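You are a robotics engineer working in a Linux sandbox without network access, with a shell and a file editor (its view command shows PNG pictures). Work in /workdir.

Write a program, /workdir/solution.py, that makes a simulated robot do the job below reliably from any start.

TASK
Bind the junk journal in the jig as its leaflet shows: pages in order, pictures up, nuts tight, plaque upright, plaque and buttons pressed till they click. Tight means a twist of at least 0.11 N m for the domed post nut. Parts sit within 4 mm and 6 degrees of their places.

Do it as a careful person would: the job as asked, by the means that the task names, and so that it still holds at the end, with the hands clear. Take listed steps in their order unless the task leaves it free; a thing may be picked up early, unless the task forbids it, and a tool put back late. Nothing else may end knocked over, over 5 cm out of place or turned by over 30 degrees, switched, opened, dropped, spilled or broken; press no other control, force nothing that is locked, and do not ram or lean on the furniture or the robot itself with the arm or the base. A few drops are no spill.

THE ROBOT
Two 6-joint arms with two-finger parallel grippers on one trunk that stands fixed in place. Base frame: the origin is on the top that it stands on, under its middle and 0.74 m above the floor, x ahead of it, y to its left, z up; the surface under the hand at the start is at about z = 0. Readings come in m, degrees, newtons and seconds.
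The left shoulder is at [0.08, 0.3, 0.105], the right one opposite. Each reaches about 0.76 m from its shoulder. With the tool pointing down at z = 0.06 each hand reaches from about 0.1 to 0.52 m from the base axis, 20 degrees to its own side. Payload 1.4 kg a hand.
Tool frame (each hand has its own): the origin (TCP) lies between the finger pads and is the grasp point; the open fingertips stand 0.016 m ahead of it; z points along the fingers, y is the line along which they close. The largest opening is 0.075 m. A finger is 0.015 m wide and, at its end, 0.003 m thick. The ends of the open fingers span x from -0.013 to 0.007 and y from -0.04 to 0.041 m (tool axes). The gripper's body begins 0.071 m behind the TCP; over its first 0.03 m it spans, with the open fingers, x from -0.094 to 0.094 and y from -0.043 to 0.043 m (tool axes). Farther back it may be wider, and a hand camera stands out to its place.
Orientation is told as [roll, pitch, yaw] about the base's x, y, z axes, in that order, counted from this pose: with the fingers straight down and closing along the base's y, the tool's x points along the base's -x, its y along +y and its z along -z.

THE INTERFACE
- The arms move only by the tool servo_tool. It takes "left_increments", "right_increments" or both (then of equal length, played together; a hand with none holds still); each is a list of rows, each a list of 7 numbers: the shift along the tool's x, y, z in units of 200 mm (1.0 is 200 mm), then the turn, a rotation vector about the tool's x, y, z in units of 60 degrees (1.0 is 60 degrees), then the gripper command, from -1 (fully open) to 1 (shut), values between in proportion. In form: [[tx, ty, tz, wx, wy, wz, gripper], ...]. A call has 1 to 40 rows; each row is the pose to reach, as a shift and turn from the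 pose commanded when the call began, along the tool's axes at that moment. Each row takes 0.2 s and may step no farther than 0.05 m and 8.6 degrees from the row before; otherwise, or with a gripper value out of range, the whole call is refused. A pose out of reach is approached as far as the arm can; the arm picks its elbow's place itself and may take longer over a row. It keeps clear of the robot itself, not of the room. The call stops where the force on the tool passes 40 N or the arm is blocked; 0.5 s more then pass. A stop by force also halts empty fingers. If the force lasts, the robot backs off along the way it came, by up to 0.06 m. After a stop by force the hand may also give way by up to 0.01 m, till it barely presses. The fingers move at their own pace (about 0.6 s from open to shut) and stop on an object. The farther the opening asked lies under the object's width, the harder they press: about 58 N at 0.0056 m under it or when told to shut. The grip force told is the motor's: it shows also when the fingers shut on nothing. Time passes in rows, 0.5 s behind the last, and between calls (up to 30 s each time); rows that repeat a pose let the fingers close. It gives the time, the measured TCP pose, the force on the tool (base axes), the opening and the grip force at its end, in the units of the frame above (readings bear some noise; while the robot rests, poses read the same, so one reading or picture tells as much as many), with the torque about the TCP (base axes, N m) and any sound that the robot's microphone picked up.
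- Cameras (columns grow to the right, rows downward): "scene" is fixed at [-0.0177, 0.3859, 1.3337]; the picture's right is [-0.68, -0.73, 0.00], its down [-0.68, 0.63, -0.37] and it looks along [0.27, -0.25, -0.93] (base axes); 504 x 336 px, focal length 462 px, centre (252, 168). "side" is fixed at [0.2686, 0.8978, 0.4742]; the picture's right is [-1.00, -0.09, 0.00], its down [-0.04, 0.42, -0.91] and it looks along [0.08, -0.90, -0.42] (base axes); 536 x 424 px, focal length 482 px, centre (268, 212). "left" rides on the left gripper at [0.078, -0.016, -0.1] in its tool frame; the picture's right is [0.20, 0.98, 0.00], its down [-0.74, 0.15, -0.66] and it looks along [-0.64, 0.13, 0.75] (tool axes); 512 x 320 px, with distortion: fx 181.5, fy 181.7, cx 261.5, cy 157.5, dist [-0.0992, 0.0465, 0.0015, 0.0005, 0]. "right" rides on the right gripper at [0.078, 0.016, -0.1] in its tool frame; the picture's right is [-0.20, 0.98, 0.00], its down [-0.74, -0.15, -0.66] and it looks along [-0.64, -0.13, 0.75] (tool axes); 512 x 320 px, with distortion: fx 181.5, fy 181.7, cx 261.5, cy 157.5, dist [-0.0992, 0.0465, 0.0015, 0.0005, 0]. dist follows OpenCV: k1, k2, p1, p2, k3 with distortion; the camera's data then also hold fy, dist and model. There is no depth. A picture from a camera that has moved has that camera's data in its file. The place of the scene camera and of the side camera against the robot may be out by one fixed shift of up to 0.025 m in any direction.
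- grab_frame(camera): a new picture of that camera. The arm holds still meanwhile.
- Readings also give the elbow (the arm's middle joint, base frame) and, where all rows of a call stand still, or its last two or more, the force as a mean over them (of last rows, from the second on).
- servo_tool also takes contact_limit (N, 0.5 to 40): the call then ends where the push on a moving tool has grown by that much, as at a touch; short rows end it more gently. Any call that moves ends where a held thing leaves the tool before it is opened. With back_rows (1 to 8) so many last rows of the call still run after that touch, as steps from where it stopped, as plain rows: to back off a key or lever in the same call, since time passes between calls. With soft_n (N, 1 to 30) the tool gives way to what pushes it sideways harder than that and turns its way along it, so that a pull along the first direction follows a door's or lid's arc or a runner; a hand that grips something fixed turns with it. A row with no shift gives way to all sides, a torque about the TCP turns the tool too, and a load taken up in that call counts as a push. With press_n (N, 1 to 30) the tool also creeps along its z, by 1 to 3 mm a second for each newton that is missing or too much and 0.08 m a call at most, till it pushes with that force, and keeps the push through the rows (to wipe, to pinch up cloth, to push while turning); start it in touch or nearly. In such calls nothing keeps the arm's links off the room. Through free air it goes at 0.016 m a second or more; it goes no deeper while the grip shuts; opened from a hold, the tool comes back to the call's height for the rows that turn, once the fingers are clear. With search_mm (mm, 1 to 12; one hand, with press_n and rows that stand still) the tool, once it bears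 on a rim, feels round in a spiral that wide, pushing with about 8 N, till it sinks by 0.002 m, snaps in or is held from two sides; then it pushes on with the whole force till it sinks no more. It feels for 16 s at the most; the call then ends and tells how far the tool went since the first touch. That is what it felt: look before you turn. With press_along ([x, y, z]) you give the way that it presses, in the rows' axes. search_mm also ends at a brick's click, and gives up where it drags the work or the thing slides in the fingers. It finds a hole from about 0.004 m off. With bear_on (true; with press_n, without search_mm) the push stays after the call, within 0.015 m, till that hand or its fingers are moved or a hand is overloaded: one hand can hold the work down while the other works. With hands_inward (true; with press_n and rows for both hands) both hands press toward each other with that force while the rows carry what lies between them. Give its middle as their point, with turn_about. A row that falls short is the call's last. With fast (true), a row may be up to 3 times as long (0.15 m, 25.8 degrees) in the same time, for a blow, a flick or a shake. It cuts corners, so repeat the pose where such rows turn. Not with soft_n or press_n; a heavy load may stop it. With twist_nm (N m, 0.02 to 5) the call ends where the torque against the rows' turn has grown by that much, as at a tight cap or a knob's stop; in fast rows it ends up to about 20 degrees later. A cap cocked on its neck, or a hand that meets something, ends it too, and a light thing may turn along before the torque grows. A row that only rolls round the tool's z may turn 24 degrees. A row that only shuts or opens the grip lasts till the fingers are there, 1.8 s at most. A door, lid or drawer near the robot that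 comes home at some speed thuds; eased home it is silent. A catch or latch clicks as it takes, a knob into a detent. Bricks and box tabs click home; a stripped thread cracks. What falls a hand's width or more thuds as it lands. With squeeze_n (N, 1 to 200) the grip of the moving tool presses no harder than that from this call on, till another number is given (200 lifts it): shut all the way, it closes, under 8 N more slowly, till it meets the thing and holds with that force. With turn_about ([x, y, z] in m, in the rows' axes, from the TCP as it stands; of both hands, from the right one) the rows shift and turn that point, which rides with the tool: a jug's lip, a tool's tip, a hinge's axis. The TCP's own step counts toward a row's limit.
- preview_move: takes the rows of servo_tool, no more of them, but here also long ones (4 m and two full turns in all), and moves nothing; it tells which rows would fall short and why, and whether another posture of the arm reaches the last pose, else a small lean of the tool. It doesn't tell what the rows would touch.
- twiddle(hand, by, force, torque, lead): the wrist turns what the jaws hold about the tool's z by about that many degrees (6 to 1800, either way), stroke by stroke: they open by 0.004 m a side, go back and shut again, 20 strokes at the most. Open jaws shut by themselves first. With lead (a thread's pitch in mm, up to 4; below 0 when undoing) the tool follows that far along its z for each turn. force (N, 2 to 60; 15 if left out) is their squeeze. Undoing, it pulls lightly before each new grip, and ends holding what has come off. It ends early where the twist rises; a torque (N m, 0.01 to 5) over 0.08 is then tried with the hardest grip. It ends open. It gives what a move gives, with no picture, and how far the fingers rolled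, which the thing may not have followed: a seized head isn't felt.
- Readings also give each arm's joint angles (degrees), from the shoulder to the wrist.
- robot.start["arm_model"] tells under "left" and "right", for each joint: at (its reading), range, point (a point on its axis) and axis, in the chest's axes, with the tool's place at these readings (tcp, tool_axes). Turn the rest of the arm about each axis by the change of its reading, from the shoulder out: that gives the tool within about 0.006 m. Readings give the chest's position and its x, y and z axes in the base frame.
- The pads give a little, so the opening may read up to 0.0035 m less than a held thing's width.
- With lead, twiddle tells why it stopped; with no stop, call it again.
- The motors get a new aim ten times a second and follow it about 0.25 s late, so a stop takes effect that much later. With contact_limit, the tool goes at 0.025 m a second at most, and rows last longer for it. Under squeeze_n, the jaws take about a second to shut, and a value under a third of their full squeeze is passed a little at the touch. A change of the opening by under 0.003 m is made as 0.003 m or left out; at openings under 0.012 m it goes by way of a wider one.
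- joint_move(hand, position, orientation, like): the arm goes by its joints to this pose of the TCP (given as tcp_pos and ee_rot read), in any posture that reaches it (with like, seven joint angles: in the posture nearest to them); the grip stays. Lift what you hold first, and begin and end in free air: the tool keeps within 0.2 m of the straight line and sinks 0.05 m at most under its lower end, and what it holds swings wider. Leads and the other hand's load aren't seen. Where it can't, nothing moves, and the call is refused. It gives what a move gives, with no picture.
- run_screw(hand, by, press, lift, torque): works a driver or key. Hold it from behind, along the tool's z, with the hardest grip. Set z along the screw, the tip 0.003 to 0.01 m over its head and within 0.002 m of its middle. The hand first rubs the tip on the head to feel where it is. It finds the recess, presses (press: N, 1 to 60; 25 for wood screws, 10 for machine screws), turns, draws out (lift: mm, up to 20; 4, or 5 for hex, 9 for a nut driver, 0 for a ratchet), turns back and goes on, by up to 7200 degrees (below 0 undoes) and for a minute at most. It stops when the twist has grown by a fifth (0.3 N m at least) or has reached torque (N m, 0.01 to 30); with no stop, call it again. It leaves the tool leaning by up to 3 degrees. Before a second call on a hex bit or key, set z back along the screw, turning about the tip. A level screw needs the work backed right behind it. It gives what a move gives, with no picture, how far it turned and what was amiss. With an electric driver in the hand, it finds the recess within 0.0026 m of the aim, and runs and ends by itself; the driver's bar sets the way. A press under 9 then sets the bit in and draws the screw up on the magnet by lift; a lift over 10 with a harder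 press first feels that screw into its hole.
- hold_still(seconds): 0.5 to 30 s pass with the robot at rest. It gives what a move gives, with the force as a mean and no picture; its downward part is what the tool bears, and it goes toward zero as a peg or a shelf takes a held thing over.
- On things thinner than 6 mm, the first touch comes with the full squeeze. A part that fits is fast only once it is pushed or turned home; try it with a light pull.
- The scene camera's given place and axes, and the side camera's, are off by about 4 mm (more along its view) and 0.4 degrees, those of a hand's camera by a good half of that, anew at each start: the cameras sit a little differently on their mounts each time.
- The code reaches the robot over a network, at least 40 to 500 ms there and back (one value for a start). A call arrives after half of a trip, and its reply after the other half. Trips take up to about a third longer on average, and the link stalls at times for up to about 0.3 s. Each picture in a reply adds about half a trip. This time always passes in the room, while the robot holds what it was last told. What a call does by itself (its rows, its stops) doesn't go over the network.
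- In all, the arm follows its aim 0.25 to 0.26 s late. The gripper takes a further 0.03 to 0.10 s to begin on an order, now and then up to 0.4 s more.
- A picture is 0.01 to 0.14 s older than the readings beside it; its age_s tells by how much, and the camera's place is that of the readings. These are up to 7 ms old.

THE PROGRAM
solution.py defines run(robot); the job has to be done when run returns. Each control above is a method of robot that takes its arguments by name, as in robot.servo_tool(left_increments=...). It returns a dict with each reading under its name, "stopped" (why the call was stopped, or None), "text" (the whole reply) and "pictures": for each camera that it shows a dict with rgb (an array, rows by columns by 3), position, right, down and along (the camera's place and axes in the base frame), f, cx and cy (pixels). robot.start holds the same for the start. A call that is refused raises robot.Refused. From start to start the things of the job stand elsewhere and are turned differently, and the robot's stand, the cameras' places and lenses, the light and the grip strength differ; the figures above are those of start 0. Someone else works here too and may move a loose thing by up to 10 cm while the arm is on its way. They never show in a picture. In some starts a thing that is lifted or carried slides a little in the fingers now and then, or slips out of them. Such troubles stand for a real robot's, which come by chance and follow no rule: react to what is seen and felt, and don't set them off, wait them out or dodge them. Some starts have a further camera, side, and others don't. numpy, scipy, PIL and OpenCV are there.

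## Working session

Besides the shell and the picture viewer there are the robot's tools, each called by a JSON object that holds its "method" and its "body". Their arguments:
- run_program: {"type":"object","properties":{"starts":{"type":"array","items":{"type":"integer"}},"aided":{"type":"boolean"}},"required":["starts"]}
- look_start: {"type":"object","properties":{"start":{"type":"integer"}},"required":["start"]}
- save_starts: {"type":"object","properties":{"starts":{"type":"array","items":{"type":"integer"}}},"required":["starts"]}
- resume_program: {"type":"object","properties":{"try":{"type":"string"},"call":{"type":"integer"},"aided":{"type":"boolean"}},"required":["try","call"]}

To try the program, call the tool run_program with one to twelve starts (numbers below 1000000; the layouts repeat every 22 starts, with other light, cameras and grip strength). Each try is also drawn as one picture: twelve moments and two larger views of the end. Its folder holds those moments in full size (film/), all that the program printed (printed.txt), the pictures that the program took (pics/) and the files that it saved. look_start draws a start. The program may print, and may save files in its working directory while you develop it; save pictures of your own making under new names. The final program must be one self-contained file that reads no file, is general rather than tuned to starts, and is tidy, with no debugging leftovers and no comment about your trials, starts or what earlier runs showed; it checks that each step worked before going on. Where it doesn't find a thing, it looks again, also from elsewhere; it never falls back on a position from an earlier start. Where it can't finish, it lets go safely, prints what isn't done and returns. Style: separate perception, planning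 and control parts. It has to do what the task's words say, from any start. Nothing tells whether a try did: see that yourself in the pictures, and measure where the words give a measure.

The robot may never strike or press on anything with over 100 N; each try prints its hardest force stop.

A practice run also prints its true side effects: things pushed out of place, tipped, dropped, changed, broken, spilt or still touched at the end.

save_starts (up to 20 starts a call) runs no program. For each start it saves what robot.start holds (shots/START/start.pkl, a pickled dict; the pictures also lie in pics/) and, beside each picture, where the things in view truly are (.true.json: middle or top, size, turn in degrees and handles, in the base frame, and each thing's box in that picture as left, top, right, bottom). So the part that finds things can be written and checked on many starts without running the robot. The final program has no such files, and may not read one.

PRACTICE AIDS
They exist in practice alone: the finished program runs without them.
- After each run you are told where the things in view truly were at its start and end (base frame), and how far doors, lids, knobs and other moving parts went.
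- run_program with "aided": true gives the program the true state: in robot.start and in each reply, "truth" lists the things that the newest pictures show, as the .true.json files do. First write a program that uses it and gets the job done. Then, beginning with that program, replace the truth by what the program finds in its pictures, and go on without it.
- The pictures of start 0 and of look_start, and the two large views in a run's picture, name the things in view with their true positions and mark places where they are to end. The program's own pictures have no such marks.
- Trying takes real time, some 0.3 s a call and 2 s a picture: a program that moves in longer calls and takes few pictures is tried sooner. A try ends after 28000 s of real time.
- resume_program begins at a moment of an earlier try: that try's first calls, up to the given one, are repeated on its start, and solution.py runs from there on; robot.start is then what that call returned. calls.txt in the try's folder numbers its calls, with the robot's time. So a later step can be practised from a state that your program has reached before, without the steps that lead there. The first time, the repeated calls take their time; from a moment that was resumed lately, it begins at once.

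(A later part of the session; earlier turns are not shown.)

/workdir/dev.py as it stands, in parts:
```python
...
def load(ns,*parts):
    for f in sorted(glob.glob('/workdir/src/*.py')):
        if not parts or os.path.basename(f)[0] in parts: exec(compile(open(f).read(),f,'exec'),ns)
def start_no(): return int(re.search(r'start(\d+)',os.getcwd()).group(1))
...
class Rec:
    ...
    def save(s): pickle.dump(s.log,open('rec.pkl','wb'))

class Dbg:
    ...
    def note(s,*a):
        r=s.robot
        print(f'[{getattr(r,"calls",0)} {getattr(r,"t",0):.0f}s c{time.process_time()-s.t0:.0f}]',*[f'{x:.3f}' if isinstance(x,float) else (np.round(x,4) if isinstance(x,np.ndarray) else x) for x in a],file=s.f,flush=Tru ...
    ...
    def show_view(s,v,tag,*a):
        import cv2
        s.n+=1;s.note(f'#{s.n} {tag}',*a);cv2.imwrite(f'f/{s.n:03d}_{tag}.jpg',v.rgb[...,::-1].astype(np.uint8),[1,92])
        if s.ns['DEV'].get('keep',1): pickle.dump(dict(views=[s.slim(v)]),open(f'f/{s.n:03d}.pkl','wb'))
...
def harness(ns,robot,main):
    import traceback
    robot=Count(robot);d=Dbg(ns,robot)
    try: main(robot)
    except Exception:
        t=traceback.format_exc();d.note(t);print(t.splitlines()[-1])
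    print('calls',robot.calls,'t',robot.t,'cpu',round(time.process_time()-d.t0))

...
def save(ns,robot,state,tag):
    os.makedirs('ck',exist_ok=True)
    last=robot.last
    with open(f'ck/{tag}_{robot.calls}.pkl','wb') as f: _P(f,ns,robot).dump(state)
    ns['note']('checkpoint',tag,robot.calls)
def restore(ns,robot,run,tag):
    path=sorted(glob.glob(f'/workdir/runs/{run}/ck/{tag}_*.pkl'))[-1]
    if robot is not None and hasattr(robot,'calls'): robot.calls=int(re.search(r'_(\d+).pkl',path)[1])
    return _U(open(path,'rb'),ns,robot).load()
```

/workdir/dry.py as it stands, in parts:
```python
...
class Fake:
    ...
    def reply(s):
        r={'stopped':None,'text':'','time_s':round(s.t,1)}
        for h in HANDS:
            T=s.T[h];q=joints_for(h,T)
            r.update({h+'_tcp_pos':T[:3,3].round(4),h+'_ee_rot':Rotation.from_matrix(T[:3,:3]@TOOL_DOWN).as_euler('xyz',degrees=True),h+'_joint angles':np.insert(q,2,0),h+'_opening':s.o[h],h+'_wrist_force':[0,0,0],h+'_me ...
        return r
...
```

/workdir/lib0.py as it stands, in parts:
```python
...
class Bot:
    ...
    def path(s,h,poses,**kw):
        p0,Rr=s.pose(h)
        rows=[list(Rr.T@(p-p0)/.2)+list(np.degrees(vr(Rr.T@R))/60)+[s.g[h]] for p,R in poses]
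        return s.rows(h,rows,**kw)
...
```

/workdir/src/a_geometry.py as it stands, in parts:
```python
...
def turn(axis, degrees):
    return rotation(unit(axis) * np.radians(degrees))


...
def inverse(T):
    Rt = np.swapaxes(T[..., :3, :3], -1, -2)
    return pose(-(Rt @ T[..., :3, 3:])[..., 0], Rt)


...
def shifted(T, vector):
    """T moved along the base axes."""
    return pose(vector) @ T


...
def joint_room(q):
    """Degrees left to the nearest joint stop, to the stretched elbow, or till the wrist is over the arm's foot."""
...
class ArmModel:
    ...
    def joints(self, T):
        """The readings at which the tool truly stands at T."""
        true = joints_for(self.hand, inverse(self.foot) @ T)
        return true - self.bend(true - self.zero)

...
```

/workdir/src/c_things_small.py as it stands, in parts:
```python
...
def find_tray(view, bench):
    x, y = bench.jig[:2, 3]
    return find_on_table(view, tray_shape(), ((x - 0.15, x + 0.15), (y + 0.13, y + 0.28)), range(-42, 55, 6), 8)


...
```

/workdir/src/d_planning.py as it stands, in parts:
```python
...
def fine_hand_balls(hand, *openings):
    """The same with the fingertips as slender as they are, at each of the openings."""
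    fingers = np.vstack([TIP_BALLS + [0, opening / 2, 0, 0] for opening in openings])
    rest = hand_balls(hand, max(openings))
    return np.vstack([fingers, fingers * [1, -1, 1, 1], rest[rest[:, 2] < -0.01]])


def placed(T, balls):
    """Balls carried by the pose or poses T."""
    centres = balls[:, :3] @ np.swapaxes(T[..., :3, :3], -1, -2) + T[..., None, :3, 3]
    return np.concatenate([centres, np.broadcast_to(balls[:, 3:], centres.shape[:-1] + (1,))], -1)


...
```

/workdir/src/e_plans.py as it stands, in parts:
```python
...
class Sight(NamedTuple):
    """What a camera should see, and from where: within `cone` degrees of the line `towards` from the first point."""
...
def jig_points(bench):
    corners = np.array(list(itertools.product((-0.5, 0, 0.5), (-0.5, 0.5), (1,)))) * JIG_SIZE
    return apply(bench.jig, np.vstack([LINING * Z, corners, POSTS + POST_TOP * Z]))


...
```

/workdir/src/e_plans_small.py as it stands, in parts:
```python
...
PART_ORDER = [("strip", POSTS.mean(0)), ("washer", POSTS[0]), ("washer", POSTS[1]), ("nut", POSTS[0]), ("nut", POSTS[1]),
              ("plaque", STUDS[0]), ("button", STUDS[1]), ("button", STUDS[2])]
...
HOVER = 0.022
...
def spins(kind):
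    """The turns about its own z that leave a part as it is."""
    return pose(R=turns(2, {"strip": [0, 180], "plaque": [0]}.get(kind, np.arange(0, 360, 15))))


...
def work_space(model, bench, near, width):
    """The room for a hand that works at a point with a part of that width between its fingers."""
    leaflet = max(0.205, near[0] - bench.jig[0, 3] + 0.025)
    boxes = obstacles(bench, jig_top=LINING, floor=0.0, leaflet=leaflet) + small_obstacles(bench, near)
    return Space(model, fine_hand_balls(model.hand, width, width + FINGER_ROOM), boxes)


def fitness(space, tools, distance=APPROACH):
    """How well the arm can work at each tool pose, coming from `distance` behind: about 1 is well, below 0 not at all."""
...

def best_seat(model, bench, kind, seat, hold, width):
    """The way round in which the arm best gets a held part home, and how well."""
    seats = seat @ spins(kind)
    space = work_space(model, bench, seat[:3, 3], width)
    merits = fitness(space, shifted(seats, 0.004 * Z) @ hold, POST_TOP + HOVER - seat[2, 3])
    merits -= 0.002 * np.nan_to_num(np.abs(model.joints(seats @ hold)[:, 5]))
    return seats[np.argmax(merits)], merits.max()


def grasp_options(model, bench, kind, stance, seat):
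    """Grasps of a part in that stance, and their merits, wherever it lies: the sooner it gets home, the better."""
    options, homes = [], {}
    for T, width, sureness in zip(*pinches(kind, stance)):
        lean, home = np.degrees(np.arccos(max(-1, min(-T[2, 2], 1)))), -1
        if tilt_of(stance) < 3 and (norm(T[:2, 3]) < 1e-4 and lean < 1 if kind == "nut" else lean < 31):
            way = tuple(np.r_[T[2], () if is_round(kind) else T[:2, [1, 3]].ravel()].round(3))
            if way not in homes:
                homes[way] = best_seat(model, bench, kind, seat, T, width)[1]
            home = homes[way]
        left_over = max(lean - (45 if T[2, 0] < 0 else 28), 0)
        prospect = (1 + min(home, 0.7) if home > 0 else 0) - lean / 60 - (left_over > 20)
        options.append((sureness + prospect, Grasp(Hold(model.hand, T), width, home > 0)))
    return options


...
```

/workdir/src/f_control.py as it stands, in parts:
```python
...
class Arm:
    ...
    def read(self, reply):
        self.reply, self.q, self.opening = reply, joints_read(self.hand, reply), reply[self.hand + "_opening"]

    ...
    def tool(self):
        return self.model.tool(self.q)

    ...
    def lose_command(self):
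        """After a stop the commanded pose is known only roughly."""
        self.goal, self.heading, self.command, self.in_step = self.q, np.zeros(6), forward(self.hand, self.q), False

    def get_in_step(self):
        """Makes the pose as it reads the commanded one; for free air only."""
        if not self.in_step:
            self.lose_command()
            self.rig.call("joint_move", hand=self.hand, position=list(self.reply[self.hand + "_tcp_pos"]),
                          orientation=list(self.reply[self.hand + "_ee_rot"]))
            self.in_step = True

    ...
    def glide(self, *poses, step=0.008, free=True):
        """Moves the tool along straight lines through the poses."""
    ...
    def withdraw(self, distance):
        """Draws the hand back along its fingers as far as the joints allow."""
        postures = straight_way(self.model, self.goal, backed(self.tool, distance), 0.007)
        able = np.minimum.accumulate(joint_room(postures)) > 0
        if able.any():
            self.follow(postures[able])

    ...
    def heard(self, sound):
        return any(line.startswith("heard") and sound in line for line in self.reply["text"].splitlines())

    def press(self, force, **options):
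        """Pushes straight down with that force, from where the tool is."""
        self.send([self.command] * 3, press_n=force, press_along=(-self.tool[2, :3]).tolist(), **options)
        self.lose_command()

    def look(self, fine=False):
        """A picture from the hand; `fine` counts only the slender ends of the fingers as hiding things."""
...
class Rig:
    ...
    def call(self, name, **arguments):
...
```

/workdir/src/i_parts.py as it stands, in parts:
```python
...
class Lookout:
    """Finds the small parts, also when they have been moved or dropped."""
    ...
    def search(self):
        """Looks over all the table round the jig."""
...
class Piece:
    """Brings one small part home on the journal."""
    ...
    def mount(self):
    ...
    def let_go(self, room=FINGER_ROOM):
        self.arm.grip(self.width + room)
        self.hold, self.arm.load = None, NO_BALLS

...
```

```bash
cd /workdir; cat src/e_plans.py; cat lg.sh m.py
```

```text
# =============================================================================
# Planning: obstacles, places to look from, and holds on the sheets
# =============================================================================

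SHEET_OPENING = 0.014
STAND_OFF = 0.04
SLOT_LIFT = 0.028
HAND_GAP = 0.022


def obstacles(bench, jig_top=None, open_rack=False, without_slot=None, floor=0.022, leaflet=0.19):
    """Boxes round all that stands on the table; `floor` covers the small things that lie about."""
    x, y = bench.jig[:2, 3]
    if jig_top is None:
        jig_top = max([POST_TOP + 0.006] + [part.T[2, 3] + PART_SIZES[part.kind][2] for part in bench.mounted])
    slope = turn(Y, -55)
    boxes = [Box(pose((0, 0, floor - 1)), (5, 5, 1)),
             Box(pose((0, y - 1.565, 0)), (5, 1, 5)),
             Box(pose(), (0.05, 0.05, 0.065)),
             Box(pose((-0.1, 0, 0.5)), (0.133, 0.035, 0.5)),
             Box(pose((x + leaflet, y + 0.51, 0) + slope @ (0.17, 0, -0.05), slope), (0.17, 0.7, 0.05)),
             Box(pose((x + 0.05, y + 0.44, 0)), (0.14, 0.085, 0.05)),
             Box(pose((x, y + 0.78, 0)), (0.11, 0.19, 0.1)),
             Box(bench.jig, (*JIG_SIZE[:2] / 2, jig_top))]
    rise = turn(Y, -np.degrees(np.arctan(SLOT_RISE / SLOT_PITCH)))
    if bench.rack is None:
        return boxes + [Box(pose((x + 0.03, y - 0.25, 0)), (0.24, 0.16, 0.19))]
    boxes.append(Box(bench.rack @ pose((0, 0, RACK_SIZE[2]), rise) @ pose(-0.05 * Z), (0.147, 0.058, 0.05)))
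    if open_rack:
        boxes += [Box(bench.sheet_in(slot), sheet_size(SLOTS[slot]) / 2) for slot in bench.leans if slot != without_slot]
    elif bench.leans:
        first, last = (slot_pose(slot)[:3, 3] for slot in (min(bench.leans), max(bench.leans)))
        boxes.append(Box(bench.rack @ pose((first + last) / 2, rise), (norm(last - first) / 2 + 0.022, 0.051, 0.072)))
    return boxes


def sheet_balls(name, T):
    """Balls that cover a sheet with the pose T."""
    x, y = sheet_size(name)[:2] / 2 - 0.007
    return placed(T, np.array([(a, b, 0, 0.01) for a in np.linspace(-x, x, 7) for b in np.linspace(-y, y, 5)]))


def effort(a, b):
    """How far apart postures are, in units of about a quarter turn."""
    return np.linalg.norm((a - b) * [1, 1, 1, 0.7, 0.7, 0.5], axis=-1) / 90


def blocked(eyes, points, balls):
    """For each eye (n, 3) and point (n, k, 3): whether a ball stands between them."""
    rays, centres = points - eyes[:, None], balls[:, :3] - eyes[:, None]
    length = np.linalg.norm(rays, axis=-1, keepdims=True)
    along = rays @ centres.transpose(0, 2, 1) / length
    inside = balls[:, 3] ** 2 - (centres ** 2).sum(-1)[:, None] + along ** 2
    return ((inside > 0) & (along > 0.03) & (along < length)).any(-1)


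class Sight(NamedTuple):
    """What a camera should see, and from where: within `cone` degrees of the line `towards` from the first point."""
    points: np.ndarray
    towards: np.ndarray
    cone: float
    distances: tuple


def viewpoints(space, sight, seed, margin=0.025, count=8000):
    """Postures from which the hand's camera has about that sight, and the merit of each."""
    rng, model, points, towards = np.random.default_rng(seed), space.model, sight.points, unit(sight.towards)
    slant = rng.uniform(0, 1, count) ** 0.7 * rng.choice([1, 1, 2], count)
    tips = np.radians(np.minimum(sight.cone * slant, 100))[:, None]
    away = np.cos(tips) * towards + np.sin(tips) * unit(np.cross(towards, rng.normal(size=(count, 3))))
    distance = rng.uniform(*sight.distances, count)
    eyes = points[0] + away * distance[:, None]
    along = unit(points.mean(0) - eyes)
    across = unit(np.cross(along, rng.normal(size=(count, 3))))
    axes = np.stack([across, np.cross(along, across), along], -1)
    cameras = pose(eyes, axes @ turns(0, -rng.uniform(-5, 30, count)) @ turns(1, rng.uniform(-40, 40, count)))
    q = model.joints(cameras @ inverse(model.mount))
    merit = np.minimum(joint_room(q), 12) / 40 - 0.5 * slant ** 2 - 0.8 * np.log(distance / sight.distances[0])
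    q, cameras, merit = (part[joint_room(q) > 3] for part in (q, cameras, merit))
    local = (points - cameras[:, None, :3, 3]) @ cameras[:, :3, :3]
    seen = (np.abs(local[..., :2]) < local[..., 2:] * [1.35, 0.85]).all(-1)
    seen &= ~blocked(np.zeros((len(q), 3)), local, placed(inverse(model.mount), space.carried))
    best = np.argsort(-merit - 4 * seen.mean(1) - seen[:, 0])[:500]
    q, eyes, seen, merit = q[best], cameras[best, :3, 3], seen[best], merit[best]
    if space.other_balls is not None:
        seen &= ~blocked(eyes, np.broadcast_to(points, seen.shape + (3,)), space.other_balls)
    free = space.clearance(q) > margin
    return q[free], (merit + 4 * seen.mean(1) + seen[:, 0])[free]


def best_viewpoint(space, near, sights, shun=(), seed=0):
    """A good posture for one of the sights, near the posture `near` and unlike those in `shun`."""
    q, merit = (np.concatenate(part) for part in zip(*(viewpoints(space, sight, seed) for sight in sights)))
    if not len(q):
        raise Trouble(f"the {space.model.hand} hand finds no place to look from")
    merit = merit - 0.25 * effort(q, near)
    if len(shun):
        merit += 2 * np.minimum(effort(q[:, None], np.array(shun)).min(1), 0.6)
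    return q[np.argmax(merit)]


def jig_points(bench):
    corners = np.array(list(itertools.product((-0.5, 0, 0.5), (-0.5, 0.5), (1,)))) * JIG_SIZE
    return apply(bench.jig, np.vstack([LINING * Z, corners, POSTS + POST_TOP * Z]))


def edge_hold(point, angle, side):
    """Tool pose in a sheet's frame for a pinch at `point`; the fingers come from the direction `angle`."""
    c, s = np.cos(np.radians(angle)), np.sin(np.radians(angle))
    z, x = np.array([-c, -s, 0]), side * np.array([-s, c, 0])
    return pose((*point, 0), np.stack([x, np.cross(z, x), z], 1))


def clamped(T):
    """A measured pinch, put back into the sheet's plane, where the fingers keep it."""
    return edge_hold(T[:2, 3], np.degrees(np.arctan2(-T[1, 2], -T[0, 2])), -np.sign(T[2, 1]))


def edge_holds(name):
    """Pinches all round a sheet."""
    x, y = sheet_size(name)[:2] / 2 - 0.004
    places = [((a, side * y), side * 90) for side in (-1, 1) for a in (-0.048, -0.025, 0, 0.025, 0.04, 0.052)]
    places += [((side * x, b), 90 - side * 90) for side in (-1, 1) for b in (-0.032, 0, 0.032)]
    return np.array([edge_hold(point, outward + slant, side)
                     for point, outward in places for slant in range(-40, 41, 10) for side in (-1, 1)])


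def backed(T, distance=STAND_OFF):
    return T @ pose(-distance * Z)


def ease(space, poses, enough=0.02):
    """How well the arm takes each row of poses (n, k, 4, 4): 1 is with room to spare, below 0 is not at all."""
    q = space.model.joints(poses)
    room = np.minimum(joint_room(q), (np.nan_to_num(q[..., 2]) - 25) / 2)
    result = np.minimum((room.min(1) - 2) / 12, 1)
    result[np.abs(np.diff(np.nan_to_num(q), axis=1)).max((1, 2), initial=0) > 60] = -1
    able = result > 0
    if able.any():
        gap = space.clearance(q[able].reshape(-1, 6)).reshape(able.sum(), -1).min(1) / enough
        result[able] = np.minimum(result[able], gap) + 0.1 * np.minimum(gap, 2)
    return result


def slim(balls):
    """A hand's balls with the fingers counted as thinner, for work in which they must come near things."""
    balls = balls.copy()
    balls[:2 * len(FINGER_BALLS), 3] -= 0.007
    return balls


class Hold(NamedTuple):
    """A hand and its tool's pose in the frame of the thing that it holds."""
    hand: str
    T: np.ndarray


def post_boxes(bench):
    return [Box(bench.jig @ pose(hole), (0.002, 0.002, POST_TOP)) for hole in POSTS]


def pick_options(model, bench, slot):
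    """Ways to take a sheet from the rack: merit, hold, and where the sheet leaves to, from upright in its slot."""
    name, sheet, holds = SLOTS[slot], bench.sheet_in(slot), edge_holds(SLOTS[slot])
    boxes = obstacles(bench, jig_top=stack_top(bench.laid), open_rack=True, without_slot=slot) + post_boxes(bench)
    hand, upright = slim(hand_balls(model.hand, SHEET_OPENING)), bench.rack @ upright_in(slot)
    space, lift = Space(model, hand, boxes), pose(SLOT_LIFT * X)
    merits = ease(space, np.stack([backed(sheet @ holds), sheet @ holds], 1))
    space.carried = slim(hand_balls(model.hand, 0))
    merits = np.minimum(merits, ease(space, np.stack([upright @ holds, upright @ lift @ holds], 1), 0.008))
    exits = pose([(0.16, 0, 0), (0.12, 0.115, 0), (0.07, 0.115, 0), (0.12, -0.115, 0), (0.07, -0.115, 0)])
    halfway = pose((exits[:, :3, 3] + lift[:3, 3]) / 2)
    options = []
    for k in np.argsort(-merits)[:min(30, (merits > 0).sum())]:
        space.carried = np.vstack([slim(hand_balls(model.hand, 0)), sheet_balls(name, inverse(holds[k])) - [0, 0, 0, 0.009]])
        out = ease(space, upright @ np.stack([halfway, exits], 1) @ holds[k], 0.008)
        if out.max() > 0:
            merit = min(merits[k], out.max() + 0.2) - norm(holds[k, :3, 3])
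            options.append((merit, Hold(model.hand, holds[k]), exits[np.argmax(out)]))
    return options


def over_posts(bench, name, height, tilt):
    """Pose of a sheet with its holes on the posts' lines and its underside there at that height, in the mean."""
    R = turn(Y, tilt[1]) @ turn(X, tilt[0])
    return bench.jig @ pose(POSTS.mean(0) + height * Z, R) @ pose(sheet_size(name)[2] / 2 * Z - sheet_holes(name).mean(0))


def stagger(tilt):
    """How far each hole of a tilted sheet lies above or below their mean."""
    return abs(np.sin(np.radians(tilt[1]))) * POSTS[1, 0]


def release_height(bench, tilt):
    return max(POST_TOP - 0.007, stack_top(bench.laid) + 0.012) - stagger(tilt)


def lay_options(model, bench, name):
    """Ways to bring a sheet onto the posts: merit, hold, and the sheet's tilt about x and y."""
    x, y = sheet_size(name)[:2] / 2 - 0.004
    ways = [((along - 0.004 * side + 0.008 * np.sin(np.radians(angle - 90)), y), angle, side)
            for along in (0, 0.012) for angle in range(50, 146, 5) for side in (-1, 1)]
    ways += [((0.059, y), angle, 1) for angle in range(90, 126, 5)]
    holds = np.array([edge_hold(*way) for way in ways])
    space = Space(model, slim(hand_balls(model.hand, SHEET_OPENING)), obstacles(bench, jig_top=stack_top(bench.laid)) + post_boxes(bench))
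    options = []
    for pitch in (0.0, 2.5, 5.0):
        spare = release_height(bench, (0, pitch)) - x * np.sin(np.radians(pitch)) - stack_top(bench.laid) - 0.001
        tilt = (min(10.0, np.degrees(spare / (y + 0.042))), pitch)
        low, high = (over_posts(bench, name, z, tilt) @ holds for z in (release_height(bench, tilt), POST_TOP + 0.03))
        merits = ease(space, np.stack([high, low, backed(low, 0.03)], 1), 0.008)
        merits -= pitch / 25 + 7 * np.abs(holds[:, 0, 3]) + 0.1 * np.abs(holds[:, 0, 2])
        options += [(merit, Hold(model.hand, T), tilt) for merit, T in zip(merits, holds) if merit > -0.3 and spare >= 0]
    return options


def waiting_posture(space, bench, high):
    """A posture like `high`, swung aside so far that the jig is open to view."""
    radius = norm(space.model.tool(high)[:2, 3] - arm_base(space.model.hand)[:2])
    q = high + np.outer([1, -1], np.eye(6)[0]) * np.degrees(0.16 / radius)
    outward = -MIRROR[space.model.hand] * (space.model.tool(q)[:, 1, 3] - bench.jig[1, 3])
    return q[np.argmax(np.minimum(space.clearance(q), 0.03) + 0.05 * outward)]


def plan_push(model, bench, tool):
    """Poses over and on the stack for pushing it down between the posts, with the tool turned about as it is."""
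    spot = apply(bench.jig, POSTS.mean(0))
    attitudes = np.array([turn(X, steep) @ turn(Z, swing) @ tool[:3, :3]
                          for steep in (10, 20, 30, 45, 60) for swing in (-20, -10, 0, 10, 20)])
    poses = np.stack([pose(spot + height * Z, attitudes) @ pose(-FINGER_REACH * Z)
                      for height in (POST_TOP + 0.016, stack_top(bench.laid) + 0.002)], 1)
    space = Space(model, hand_balls(model.hand, 0), obstacles(bench, jig_top=0.0) + post_boxes(bench))
    merits = ease(space, poses, 0.015) - 0.3 * np.nan_to_num(effort(model.joints(poses[:, 0]), model.joints(tool)))
    return poses[np.argmax(merits)]


def hand_room(hold, others):
    """Gap between a hand on a sheet and the other hand at each of the other holds, also as they come and go."""
    mine = np.vstack([placed(T, hand_balls(hold.hand, 0.02)) for T in (hold.T, backed(hold.T))])
    theirs = hand_balls(other(hold.hand), 0.02)
    return np.minimum(ball_gap(placed(others, theirs), mine), ball_gap(placed(backed(others), theirs), mine))


def passes_needed(hold, wanted):
    if hold.hand == wanted.hand:
        return 2
    return 1 if hand_room(hold, wanted.T) > HAND_GAP else 3


def plan_sheet(models, bench, slot):
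    """The pick and the lay that together suit a sheet best."""
    picks = sorted((o for hand in HANDS for o in pick_options(models[hand], bench, slot)), key=lambda o: -o[0])
    lays = sorted((o for hand in HANDS for o in lay_options(models[hand], bench, SLOTS[slot])), key=lambda o: -o[0])
    if not picks or not lays:
        raise Trouble(f"the {SLOTS[slot]} sheet is out of reach")
    best, most = None, -np.inf
    for pick, lay in itertools.product(picks, lays[:40]):
        if min(pick[0], 0.9) + lay[0] - 0.15 > most:
            merit = min(pick[0], 0.9) + lay[0] - 0.15 * passes_needed(pick[1], lay[1])
            if merit > most:
                best, most = (pick[1:], lay[1:]), merit
    return best


def next_holds(name, hold, wanted):
    """Holds for the free hand that bring the sheet one pass nearer to the wanted hold."""
    passes = passes_needed(hold, wanted)
    if passes == 1:
        return wanted.T[None]
    holds = edge_holds(name)
    room = hand_room(hold, holds)
    if passes == 2:
        room = np.minimum(room, hand_room(wanted, holds))
    return holds[room >= min(room.max(), 0.045)]


def plan_pass(models, bench, name, hold, holds, near, seed=0):
    """A pose of the sheet at which the free hand can take it with one of `holds`, and that hold."""
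    rng, count, boxes = np.random.default_rng(seed), 30000, obstacles(bench)
    giver, taker = hold.hand, other(hold.hand)
    middle = np.array([0.3, 0.5 * bench.jig[1, 3] - 0.03, 0.25])
    attitudes = Rotation.random(count, random_state=seed).as_matrix()
    sheets = pose(middle + rng.normal(size=(count, 3)) * [0.04, 0.05, 0.04], attitudes)
    sheets = sheets[joint_room(models[giver].joints(sheets @ hold.T)) > 8]
    chosen = holds[rng.integers(len(holds), size=len(sheets))]
    q = {hand: models[hand].joints(np.stack([backed(sheets @ T), sheets @ T], 1))
         for hand, T in ((giver, hold.T), (taker, chosen))}
    room = np.minimum(*(joint_room(q[hand]).min(1) for hand in HANDS))
    merit = np.minimum(room, 22) / 22 - 3 * np.linalg.norm(chosen[:, :3, 3], axis=1) \
        - 0.25 * sum(effort(q[hand][:, 1], near[hand]) for hand in HANDS)
    hands = {hand: hand_balls(hand, 0.02) for hand in HANDS}
    for k in np.argsort(-np.where(room > 6, merit, -99))[:min(200, (room > 6).sum())]:
        giving = np.vstack(arm_balls(models[giver], q[giver][k, 1], hands[giver]))
        if (min(box.gap(sheet_balls(name, sheets[k])) for box in boxes) > 0.03
                and Space(models[giver], hands[giver], boxes).clearance(q[giver][k]).min() > 0.025
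                and Space(models[taker], hands[taker], boxes).clearance(q[taker][k]).min() > 0.025
                and Space(models[taker], hands[taker], [], giving).clearance(q[taker][k]).min() > HAND_GAP - 0.003):
            return sheets[k], Hold(taker, chosen[k])
    raise Trouble(f"no place to pass the {name} sheet from hand to hand")
#!/bin/bash
# lg.sh RUN [from-pattern] : short log
d=$(ls -d /workdir/runs/*$1 | tail -1)
grep -v "\] move\|learnt\|checkpoint\|^    \|^  *\^" $d/log.txt | sed -e 's/ [0-9]*s c[0-9]*\]/]/' -e 's/  */ /g' -e 's/\[ /[/g' -e 's/ \]/]/g' | cut -c1-${W:-170}
"""m.py RUNDIR cols w n1 n2 ... : montage of numbered debug pictures -> v/a.png ; n may be a-b or n@x0,y0,x1,y1 (fractions*100)"""
import sys,glob,cv2,dev
d=glob.glob(f'/workdir/runs/*{sys.argv[1]}')[-1];cols,w=int(sys.argv[2]),int(sys.argv[3]);ims=[];lab=[]
for a in sys.argv[4:]:
    a,_,c=a.partition('@');r=[int(x) for x in a.split('-')]
    for n in range(r[0],r[-1]+1):
        f=glob.glob(f'{d}/f/{n:03d}_*.jpg')[0];im=cv2.imread(f)
        if c:
            x0,y0,x1,y1=[float(x)/100 for x in c.split(',')];H,W=im.shape[:2];im=im[int(y0*H):int(y1*H),int(x0*W):int(x1*W)]
        ims.append(im);lab.append(f.split('/')[-1][:-4])
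dev.sheet(ims,'/workdir/v/a.png',cols,(w,int(w*max(i.shape[0]/i.shape[1] for i in ims))),lab)
```

```bash
cd /workdir; python - <<'E'
import re
p='src/e_plans_small.py';s=open(p).read()
old=s[s.index('def best_seat('):s.index('def grasp_options(')]
new='''def release_lift(hand, hold, width):
    """How far above its seat a part must be let go, because the fingertips reach below it."""
    tips = placed(hold, fine_hand_balls(hand, width))
    return float(np.clip(0.001 - (tips[:, 2] - tips[:, 3]).min(), 0, 0.006))


def best_seat(model, bench, kind, seat, hold, width):
    """The way round in which the arm best gets a held part home, and how well."""
    seats, lift = seat @ spins(kind), max(release_lift(model.hand, hold, width), 0.004)
    space = work_space(model, bench, seat[:3, 3], width)
    merits = fitness(space, shifted(seats, lift * Z) @ hold, POST_TOP + HOVER - seat[2, 3])
    q = model.joints(seats @ hold)
    merits += np.minimum(joint_room(q), 0) - 0.002 * np.nan_to_num(np.abs(q[:, 5]))
    return seats[np.argmax(merits)], merits.max()


'''
s=s.replace(old,new);open(p,'w').write(s)
E
cat > solution.py <<'E'
import os;os.environ['OPENBLAS_NUM_THREADS']='1'
import sys;sys.path.insert(0,'/workdir')
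import dev,pickle,traceback
DEV={}
dev.load(globals());cv2.setNumThreads(1)
def under(p): return ((p.arm.tool@inverse(p.hold)-p.seat)[:3,3]*1e3).round(1)
def stir(p,at,low,rim):
    arm=p.arm
    for radius in (0,.0012,.002,.003):
        circle=[radius*turn(Z,a)@Y for a in range(0,405,45) if radius]
        arm.glide(*(shifted(at(low),d) for d in (*circle,0*X)),step=.0015,free=False);note('stirred',radius,under(p),arm.reply[arm.hand+'_wrist_force'])
        if (arm.tool@inverse(p.hold))[2,3]<low+.002: return True
def fit_on(p,at,rim,seat):
    arm=p.arm;z=seat[2,3]
    arm.glide(at(rim+.008),step=.005);arm.glide(at(rim+.002),step=.002);note('above',under(p))
    if p.kind in('strip','washer'):
        low=z+max(release_lift(arm.hand,p.hold,p.width),.003);note('low',low-z)
        stir(p,at,low,rim);show_view(arm.look(),'down')
    elif p.kind=='nut':
        arm.glide(at(rim-.005),step=.002,free=False);note('down',under(p));show_view(arm.look(),'down')
        arm.press(5,search_mm=3);note('searched',under(p));show_view(arm.look(),'searched')
        for n in range(3):
            r=p.place.rig.call('twiddle',hand=arm.hand,by=720,force=20,torque=.16,lead=.8);arm.lose_command();arm.width=arm.opening
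            note('twiddled',under(p),arm.q.round());show_view(arm.look(),'twiddled')
            if r['stopped'] or 'twist' in r['text']: break
    else:
        arm.glide(at(z-.001),step=.002,free=False);note('down',under(p));show_view(arm.look(),'down')
        arm.press(25);note('pressed',under(p),arm.heard('click'));show_view(arm.look(),'pressed')
        if not arm.heard('click'): arm.press(28,search_mm=3);note('searched',under(p),arm.heard('click'));show_view(arm.look(),'searched')
    p.let_go(.008);arm.withdraw(.04);arm.get_in_step();show_view(arm.look(),'left')
DEV['fit_on']=fit_on
def main(robot):
    place=dev.restore(globals(),robot,f'014_start{dev.start_no()}','s11');b=place.bench;b.tray=None;b.mounted=[];b.hints=[]
    DEV['checkpoint']=lambda p:dev.save(globals(),robot,p,f'held{len(b.mounted)}')
    note(b.laid)
    lookout=Lookout(place);lookout.find_tray()
    for kind,spot in PART_ORDER:
        if kind=='nut' and len(b.mounted)==3: lookout.search()
        dev.save(globals(),robot,lookout,f'p{len(b.mounted)}')
        Piece(place,lookout,kind,spot).mount()
    show_view(lookout.look(Sight(jig_points(b),Z+Y,20,(.14,.2))),'end')
def run(robot): dev.harness(globals(),robot,main)
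E
```

```text
(no output)
```

{"method": "resume_program", "body": {"try": "014_start33", "call": 613}}

```text
start 33: the program ran to its end; ended at 2127 s after 210 calls; force stops 0; side effects: none; picture: runs/020_start33/film.png
truly, at the start (base frame, m): blue card page middle [0.326, -0.123, 0.098], turned -80.0 degrees; ledger page middle [0.176, -0.15, 0.074], turned -80.0 degrees; red card page middle [0.402, -0.11, 0.11], turned -80.0 degrees; green card page middle [0.276, -0.132, 0.09], turned -80.0 degrees; ledger page middle [0.201, -0.146, 0.078], turned -80.0 degrees; pink card page middle [0.376, -0.114, 0.106], turned -80.0 degrees; ledger page middle [0.226, -0.141, 0.082], turned -80.0 degrees; yellow card page middle [0.301, -0.128, 0.094], turned -80.0 degrees; purple card page middle [0.351, -0.119, 0.102], turned -80.0 degrees; ledger page middle [0.251, -0.137, 0.086], turned -80.0 degrees; front cover middle [0.426, -0.105, 0.117], turned -80.0 degrees; spine strip middle [0.383, 0.381, 0.018], turned -92.0 degrees; brass washer middle [0.42, 0.299, 0.018], turned 88.0 degrees; brass washer middle [0.375, 0.301, 0.018], turned 88.0 degrees; domed post nut middle [0.384, 0.057, 0.009], turned 167.0 degrees; snap button middle [0.131, 0.366, 0.004], turned -175.0 degrees
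truly, at the end (base frame, m): blue card page middle [0.27, 0.143, 0.044], turned -90.0 degrees; yellow card page middle [0.271, 0.143, 0.051], turned -89.0 degrees; front cover middle [0.27, 0.141, 0.057], turned -89.0 degrees; spine strip middle [0.269, 0.178, 0.06], turned -91.0 degrees; brass washer middle [0.23, 0.179, 0.063], turned 149.0 degrees; brass washer middle [0.31, 0.178, 0.063], turned 156.0 degrees; domed post nut middle [0.304, 0.138, 0.068], turned 21.0 degrees; snap button middle [0.131, 0.366, 0.004], turned -175.0 degrees; domed post nut middle [0.23, 0.178, 0.076], turned -38.0 degrees; snap button middle [0.238, 0.231, 0.004], turned 159.0 degrees; title plaque middle [0.286, 0.131, 0.07], turned -84.0 degrees; knurled thumb nut middle [0.218, 0.512, 0.015], turned 90.0 degrees; knurled thumb nut middle [0.218, 0.554, 0.015], turned 90.0 degrees; findings board middle [0.336, 0.338, 0.011], turned -92.0 degrees; back cover middle [0.27, 0.14, 0.056], turned -90.0 degrees; hand wheel middle [0.287, 0.575, 0.035], turned -72.0 degrees
<run_path>.Trouble: the left arm was stopped: out of reach
calls 823 t 2126.4 cpu 53
```

```bash
cd /workdir; ./lg.sh 020_start33 | tail -75; grep -n "twiddle\|press_n" runs/020_start33/replies.txt | cut -c1-520
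```

```text
[704] gripped 0.018 53.100
[708] #36 jig match 0.31/594 d [0.4 0.9 -0.2] [0.1 0.1 0.2]
[708] #37 held_nut match 0.40/24 d [-0.3 -0.7 0.1] [-0. -0. 0.] tilt 0.370
[708] #38 pin match 0.07/16 d [-0. 0. 0.] [0. 0. 0.]
[710] above [0.2 -0.4 8.6]
[711] down [0.9 -0.6 3.8]
[712] #39 down
[713] searched [0.7 -0.7 3.1]
[714] #40 searched
[715] twiddled [10.5 1.2 -6.3] [43. -10. 125. 69. 89. -103.]
[716] #41 twiddled
[717] twiddled [4.1 -0.9 -11.8] [45. -16. 131. 66. 90. -117.]
[718] #42 twiddled
[722] #43 left
[725] #44 lying_nut match 0.45/28 d [0.4 1.9 0.] [0. 0. 0.] 0 [379.2 49. 0.]
[725] grasp nut left True tip [0. 0. 2.75] tool z [0. 0. -1.]
[729] #45 ready_nut match 0.39/25 d [1.2 2.3 0.] [0. 0. 0.]
[732] touch gap 2.777 rise -1.205 short [-0.7753 0.4237 -2.2954]
[734] #46 at_nut [-1.1062 -0.5699 0.032]
[735] gripped 0.018 52.900
[739] #47 jig match 0.46/360 d [2.6 0.7 -0.2] [-0. 0.1 1.3]
[739] #48 held_nut match 0.32/22 d [0.6 0.1 0.] [0. -0. 0.] tilt 0.230
[739] #49 pin match 0.03/17 d [-0. -0. 0.] [0. 0. 0.]
[741] above [0.3 0.3 7.9]
[742] down [0.2 0.7 6.6]
[743] #50 down
[744] searched [0.2 -0. 6.4]
[745] #51 searched
[746] twiddled [0.3 2.3 4.3] [32. 2. 111. 71. 88. -115.]
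[747] #52 twiddled
[751] #53 left
[754] #54 survey 856
[756] #55 survey 431
[758] #56 survey 212
[760] #57 survey 132
[762] #58 survey 60
[764] #59 survey 18
[766] #60 survey 13
[766] hints [('button', 2.0, [-0.032, 0.094]), ('button', 2.2, [-0.135, 0.228]), ('plaque', 1.5, [0.105, 0.115])]
[768] #61 lying_plaque match 0.63/70 d [2.2 -0.2 -0.5] [0.5 0. 0.1] 19 [372.5 254.3 6.7]
[768] grasp plaque left False tip [0.0019 0. 1.5] tool z [0.01 0.32 -0.95]
[771] #62 ready_plaque match 0.33/66 d [0.3 0.3 -0.1] [-0.1 -0.1 -0.5]
[774] touch gap 2.057 rise -1.271 short [-0.3395 -1.1376 -2.2276]
[776] #63 at_plaque [-2.1225 0.5379 -1.5139]
[777] gripped 0.051 52.600
[784] #64 down_plaque [-1.1498 0.3245 -1.7534]
[789] #65 lying_plaque match 0.50/74 d [1.1 -0.9 0.1] [0. 0. -2.2] 0 [137.3 29.3 0.1]
[789] grasp plaque left True tip [0. -0.3479 1.5243] tool z [0.1 -0.1 -0.99]
[793] #66 ready_plaque match 0.65/75 d [-0.4 0.1 0.] [0. 0. -0.3]
[796] touch gap 0.816 rise -1.468 short [-0.1535 0.5805 -2.0324]
[798] #67 at_plaque [1.1526 0.6542 0.1576]
[799] gripped 0.023 53.200
[803] #68 jig match 0.35/509 d [2.1 -0.2 0.1] [-0.2 0.1 0.4]
[803] #69 held_plaque match 0.33/65 d [-0.5 -1.7 0.4] [0.1 0. 0.1] tilt 0.490
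[803] #70 pin match 0.00/0 d [0. 0. 0.] [0. 0. 0.]
[805] above [0.4 -1.8 16.3]
[806] down [1.3 -2.4 15.]
[807] #71 down
[808] pressed [2. -2.7 13.9] False
[809] #72 pressed
[810] searched [2. -2.2 14.9] False
[811] #73 searched
[815] #74 left
[818] #75 lying_button match 0.46/28 d [0.3 2.7 0.] [0. 0. 0.] 0 [128.6 360.2 0.]
[818] grasp button left True tip [0. 0. 1.5] tool z [0. 0. -1.]
[821] #76 ready_button match 0.51/26 d [0.9 2. 0.] [0. 0. 0.]
[823] Traceback (most recent call last):
 File "/workdir/dev.py", line 91, in harness
 File "solution.py", line 40, in main
 File "/workdir/src/i_parts.py", line 90, in mount
 File "/workdir/src/i_parts.py", line 120, in pick
 File "/workdir/src/f_control.py", line 123, in glide
 File "/workdir/src/f_control.py", line 106, in follow
<run_path>.Trouble: the left arm was stopped: out of reach

70:713 servo_tool left {'left_increments': 3, 'press_n': 5, 'press_along': [-0.0040037692015188996, 0.0004984228593377026, 0.9999918606702929], 'search_mm': 3} t 1700.5 stop None p [0.2319, 0.1821, 0.0889] F [-0.8, 0.4, 6.8] M [0.17, -0.15, -0.09] o 0.018 53.0 ['the left tool went since the first touch: [0.0001, -0.0001, -0.0006]']
71:715 twiddle left {'hand': 'left', 'by': 720, 'force': 20, 'torque': 0.16, 'lead': 0.8} t 1777.3 stop None p [0.244, 0.1816, 0.0757] F [0.7, -1.0, 0.0] M [0.07, -0.02, 0.02] o 0.0746 0.0 ['fingers rolled: 373.0', 'strokes: 5']
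72:717 twiddle left {'hand': 'left', 'by': 720, 'force': 20, 'torque': 0.16, 'lead': 0.8} t 1844.3 stop the force on the tool changed by as much as was asked; the commanded pose is now the measured one p [0.2365, 0.1794, 0.0694] F [-0.9, 0.5, 2.3] M [-0.14, 0.0, 0.0] o 0.0748 0.1 ['stopped: the force on the tool changed by as much as was asked; the commanded pose is now the measured one', 'fingers rolled: 2.0', 'strokes: 2']
92:744 servo_tool left {'left_increments': 3, 'press_n': 5, 'press_along': [-0.010618250292798403, 0.0007365511384831416, 0.9999433535221581], 'search_mm': 3} t 1914.5 stop None p [0.3112, 0.1829, 0.091] F [-4.1, 2.2, 5.0] M [-0.09, -0.02, 0.04] o 0.018 53.1 ['the left tool went since the first touch: [0.0002, 0.0001, -0.0001]']
93:746 twiddle left {'hand': 'left', 'by': 720, 'force': 20, 'torque': 0.16, 'lead': 0.8} t 1934.2 stop the grip shut on nothing p [0.3134, 0.1803, 0.085] F [1.2, -1.1, 1.2] M [0.04, 0.02, -0.04] o 0.0009 0.1 ['fingers rolled: 110.0', 'strokes: 2', 'stopped: the grip shut on nothing']
137:808 servo_tool left {'left_increments': 3, 'press_n': 25, 'press_along': [0.15280194218114893, -0.02020624572265783, 0.9880502386515903]} t 2078.9 stop None p [0.3048, 0.1349, 0.0883] F [-2.0, -1.6, 21.3] M [0.06, -0.15, -0.02] o 0.0233 52.9 []
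138:810 servo_tool left {'left_increments': 3, 'press_n': 28, 'press_along': [0.1646606937072545, -0.036656426859090215, 0.9856688908136292], 'search_mm': 3} t 2096.6 stop None p [0.3045, 0.1355, 0.089] F [-2.9, 0.3, 11.0] M [0.04, -0.15, -0.03] o 0.0233 52.5 ['the left tool went since the first touch: [0.0001, 0.0005, 0.0003]']
```

```bash
cd /workdir; ./lg.sh 020_start33 | head -62; python m.py 020_start33 4 400 36 39 40 41 42 43 50 51 52 53 71 74
```

```text
[613] ['blue', 'ledger', 'red', 'green', 'ledger', 'pink', 'ledger', 'yellow', 'purple', 'ledger', 'cover']
[616] #1 tray match 0.46/149 d [1.5 -3. 0.] [0. 0. -2.6]
[618] #2 lying_strip match 0.37/138 d [0.6 1.9 0.] [0. 0. 0.5] 0 [380.5 376.4 16.]
[618] grasp strip left True tip [0. 0. -3.] tool z [0. 0. -1.]
[621] #3 ready_strip match 0.31/178 d [-0.6 0.5 -0.] [0. 0. -0.1]
[624] #4 at_strip [-0.5709 0.4082 0.605]
[625] gripped 0.021 53.200
[629] #5 jig match 0.39/483 d [-0.6 0.2 -0.6] [-0.3 0.2 0.4]
[629] #6 held_strip match 0.41/153 d [0.8 -1. -0.] [-0. -0.1 0.1] tilt 0.250
[629] #7 pin match 0.00/0 d [0. 0. 0.] [0. 0. 0.]
[629] #8 pin match 0.00/0 d [0. 0. 0.] [0. 0. 0.]
[631] above [1.1 0.1 15.5]
[631] low 0.004
[632] stirred 0 [0.3 -0.3 4.2] [0.6, -0.3, 1.2]
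[633] #9 down
[636] #10 left
[639] #11 lying_washer match 0.47/40 d [0.3 -0.8 0.] [0. 0. 0.] 0 [417.1 294.4 17.]
[639] grasp washer left True tip [0. 0. -3.] tool z [0. 0. -1.]
[642] #12 ready_washer match 0.46/36 d [0.4 -0.5 0.] [0. 0. 0.]
[645] #13 at_washer [0.8074 -0.1568 0.1207]
[646] gripped 0.017 53.600
[650] #14 jig match 0.30/640 d [-0.6 -0. -0.7] [0.1 0.2 -0.1]
[650] #15 held_washer match 0.38/32 d [-0.6 -0.2 -0.] [0.1 -0. 0.] tilt 0.321
[650] #16 pin match 0.13/18 d [-0. -0. 0.] [0. 0. 0.]
[652] above [-0.2 -0.7 10.5]
[652] low 0.004
[653] stirred 0 [-0.7 -0.5 8.7] [1.2, -1.0, 7.4]
[654] stirred 0.001 [-1.1 -0.9 8.8] [0.9, 0.1, 4.1]
[655] stirred 0.002 [1. -0.4 5.2] [-1.1, 1.2, 0.3]
[656] #17 down
[659] #18 left
[662] #19 lying_washer match 0.47/38 d [0.7 -1.1 -0.] [0. 0. 0.] 0 [372.4 295.5 17.]
[662] grasp washer left True tip [0. 0. -3.] tool z [0. 0. -1.]
[665] #20 ready_washer match 0.43/36 d [-0.1 0.2 -0.] [0. 0. 0.]
[668] #21 at_washer [1.2855 0.9991 -0.5556]
[669] gripped 0.017 53.000
[673] #22 jig match 0.46/351 d [-0.1 1.4 0.1] [0. 0.2 0.8]
[673] #23 held_washer match 0.40/33 d [-0.7 0.4 -0.1] [0.1 0. -0.] tilt 0.250
[673] #24 pin match 0.23/17 d [-0. -0.1 0.] [0. 0. 0.]
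[675] above [0. -0.1 11.4]
[675] low 0.005
[676] stirred 0 [0.6 -0.4 5.7] [-0.3, -0.4, 0.9]
[677] #25 down
[680] #26 left
[683] #27 survey 856
[685] #28 survey 478
[687] #29 survey 141
[689] #30 survey 84
[691] #31 survey 45
[693] #32 survey 14
[693] hints [('plaque', 1.1, [0.106, 0.115]), ('brass', 2.5, [-0.206, -0.013]), ('button', 1.6, [-0.138, 0.223]), ('button', 1.5, [-0.035, 0.089]), ('plaque', 1.1, [0.154
[695] #33 lying_nut match 0.50/29 d [-0.7 1. 0.] [0. 0. 0.] 0 [63.1 121.5 0.]
[695] grasp nut left True tip [0. 0. 2.75] tool z [0. 0. -1.]
[698] #34 ready_nut match 0.51/25 d [0. -0.1 -0.] [0. 0. 0.]
[701] touch gap 2.748 rise -1.115 short [1.7646 0.431 -2.3839]
[703] #35 at_nut [-0.6914 0.267 0.6232]
[704] gripped 0.018 53.100
[708] #36 jig match 0.31/594 d [0.4 0.9 -0.2] [0.1 0.1 0.2]
[708] #37 held_nut match 0.40/24 d [-0.3 -0.7 0.1] [-0. -0. 0.] tilt 0.370
[708] #38 pin match 0.07/16 d [-0. 0. 0.] [0. 0. 0.]
[710] above [0.2 -0.4 8.6]
[711] down [0.9 -0.6 3.8]
```

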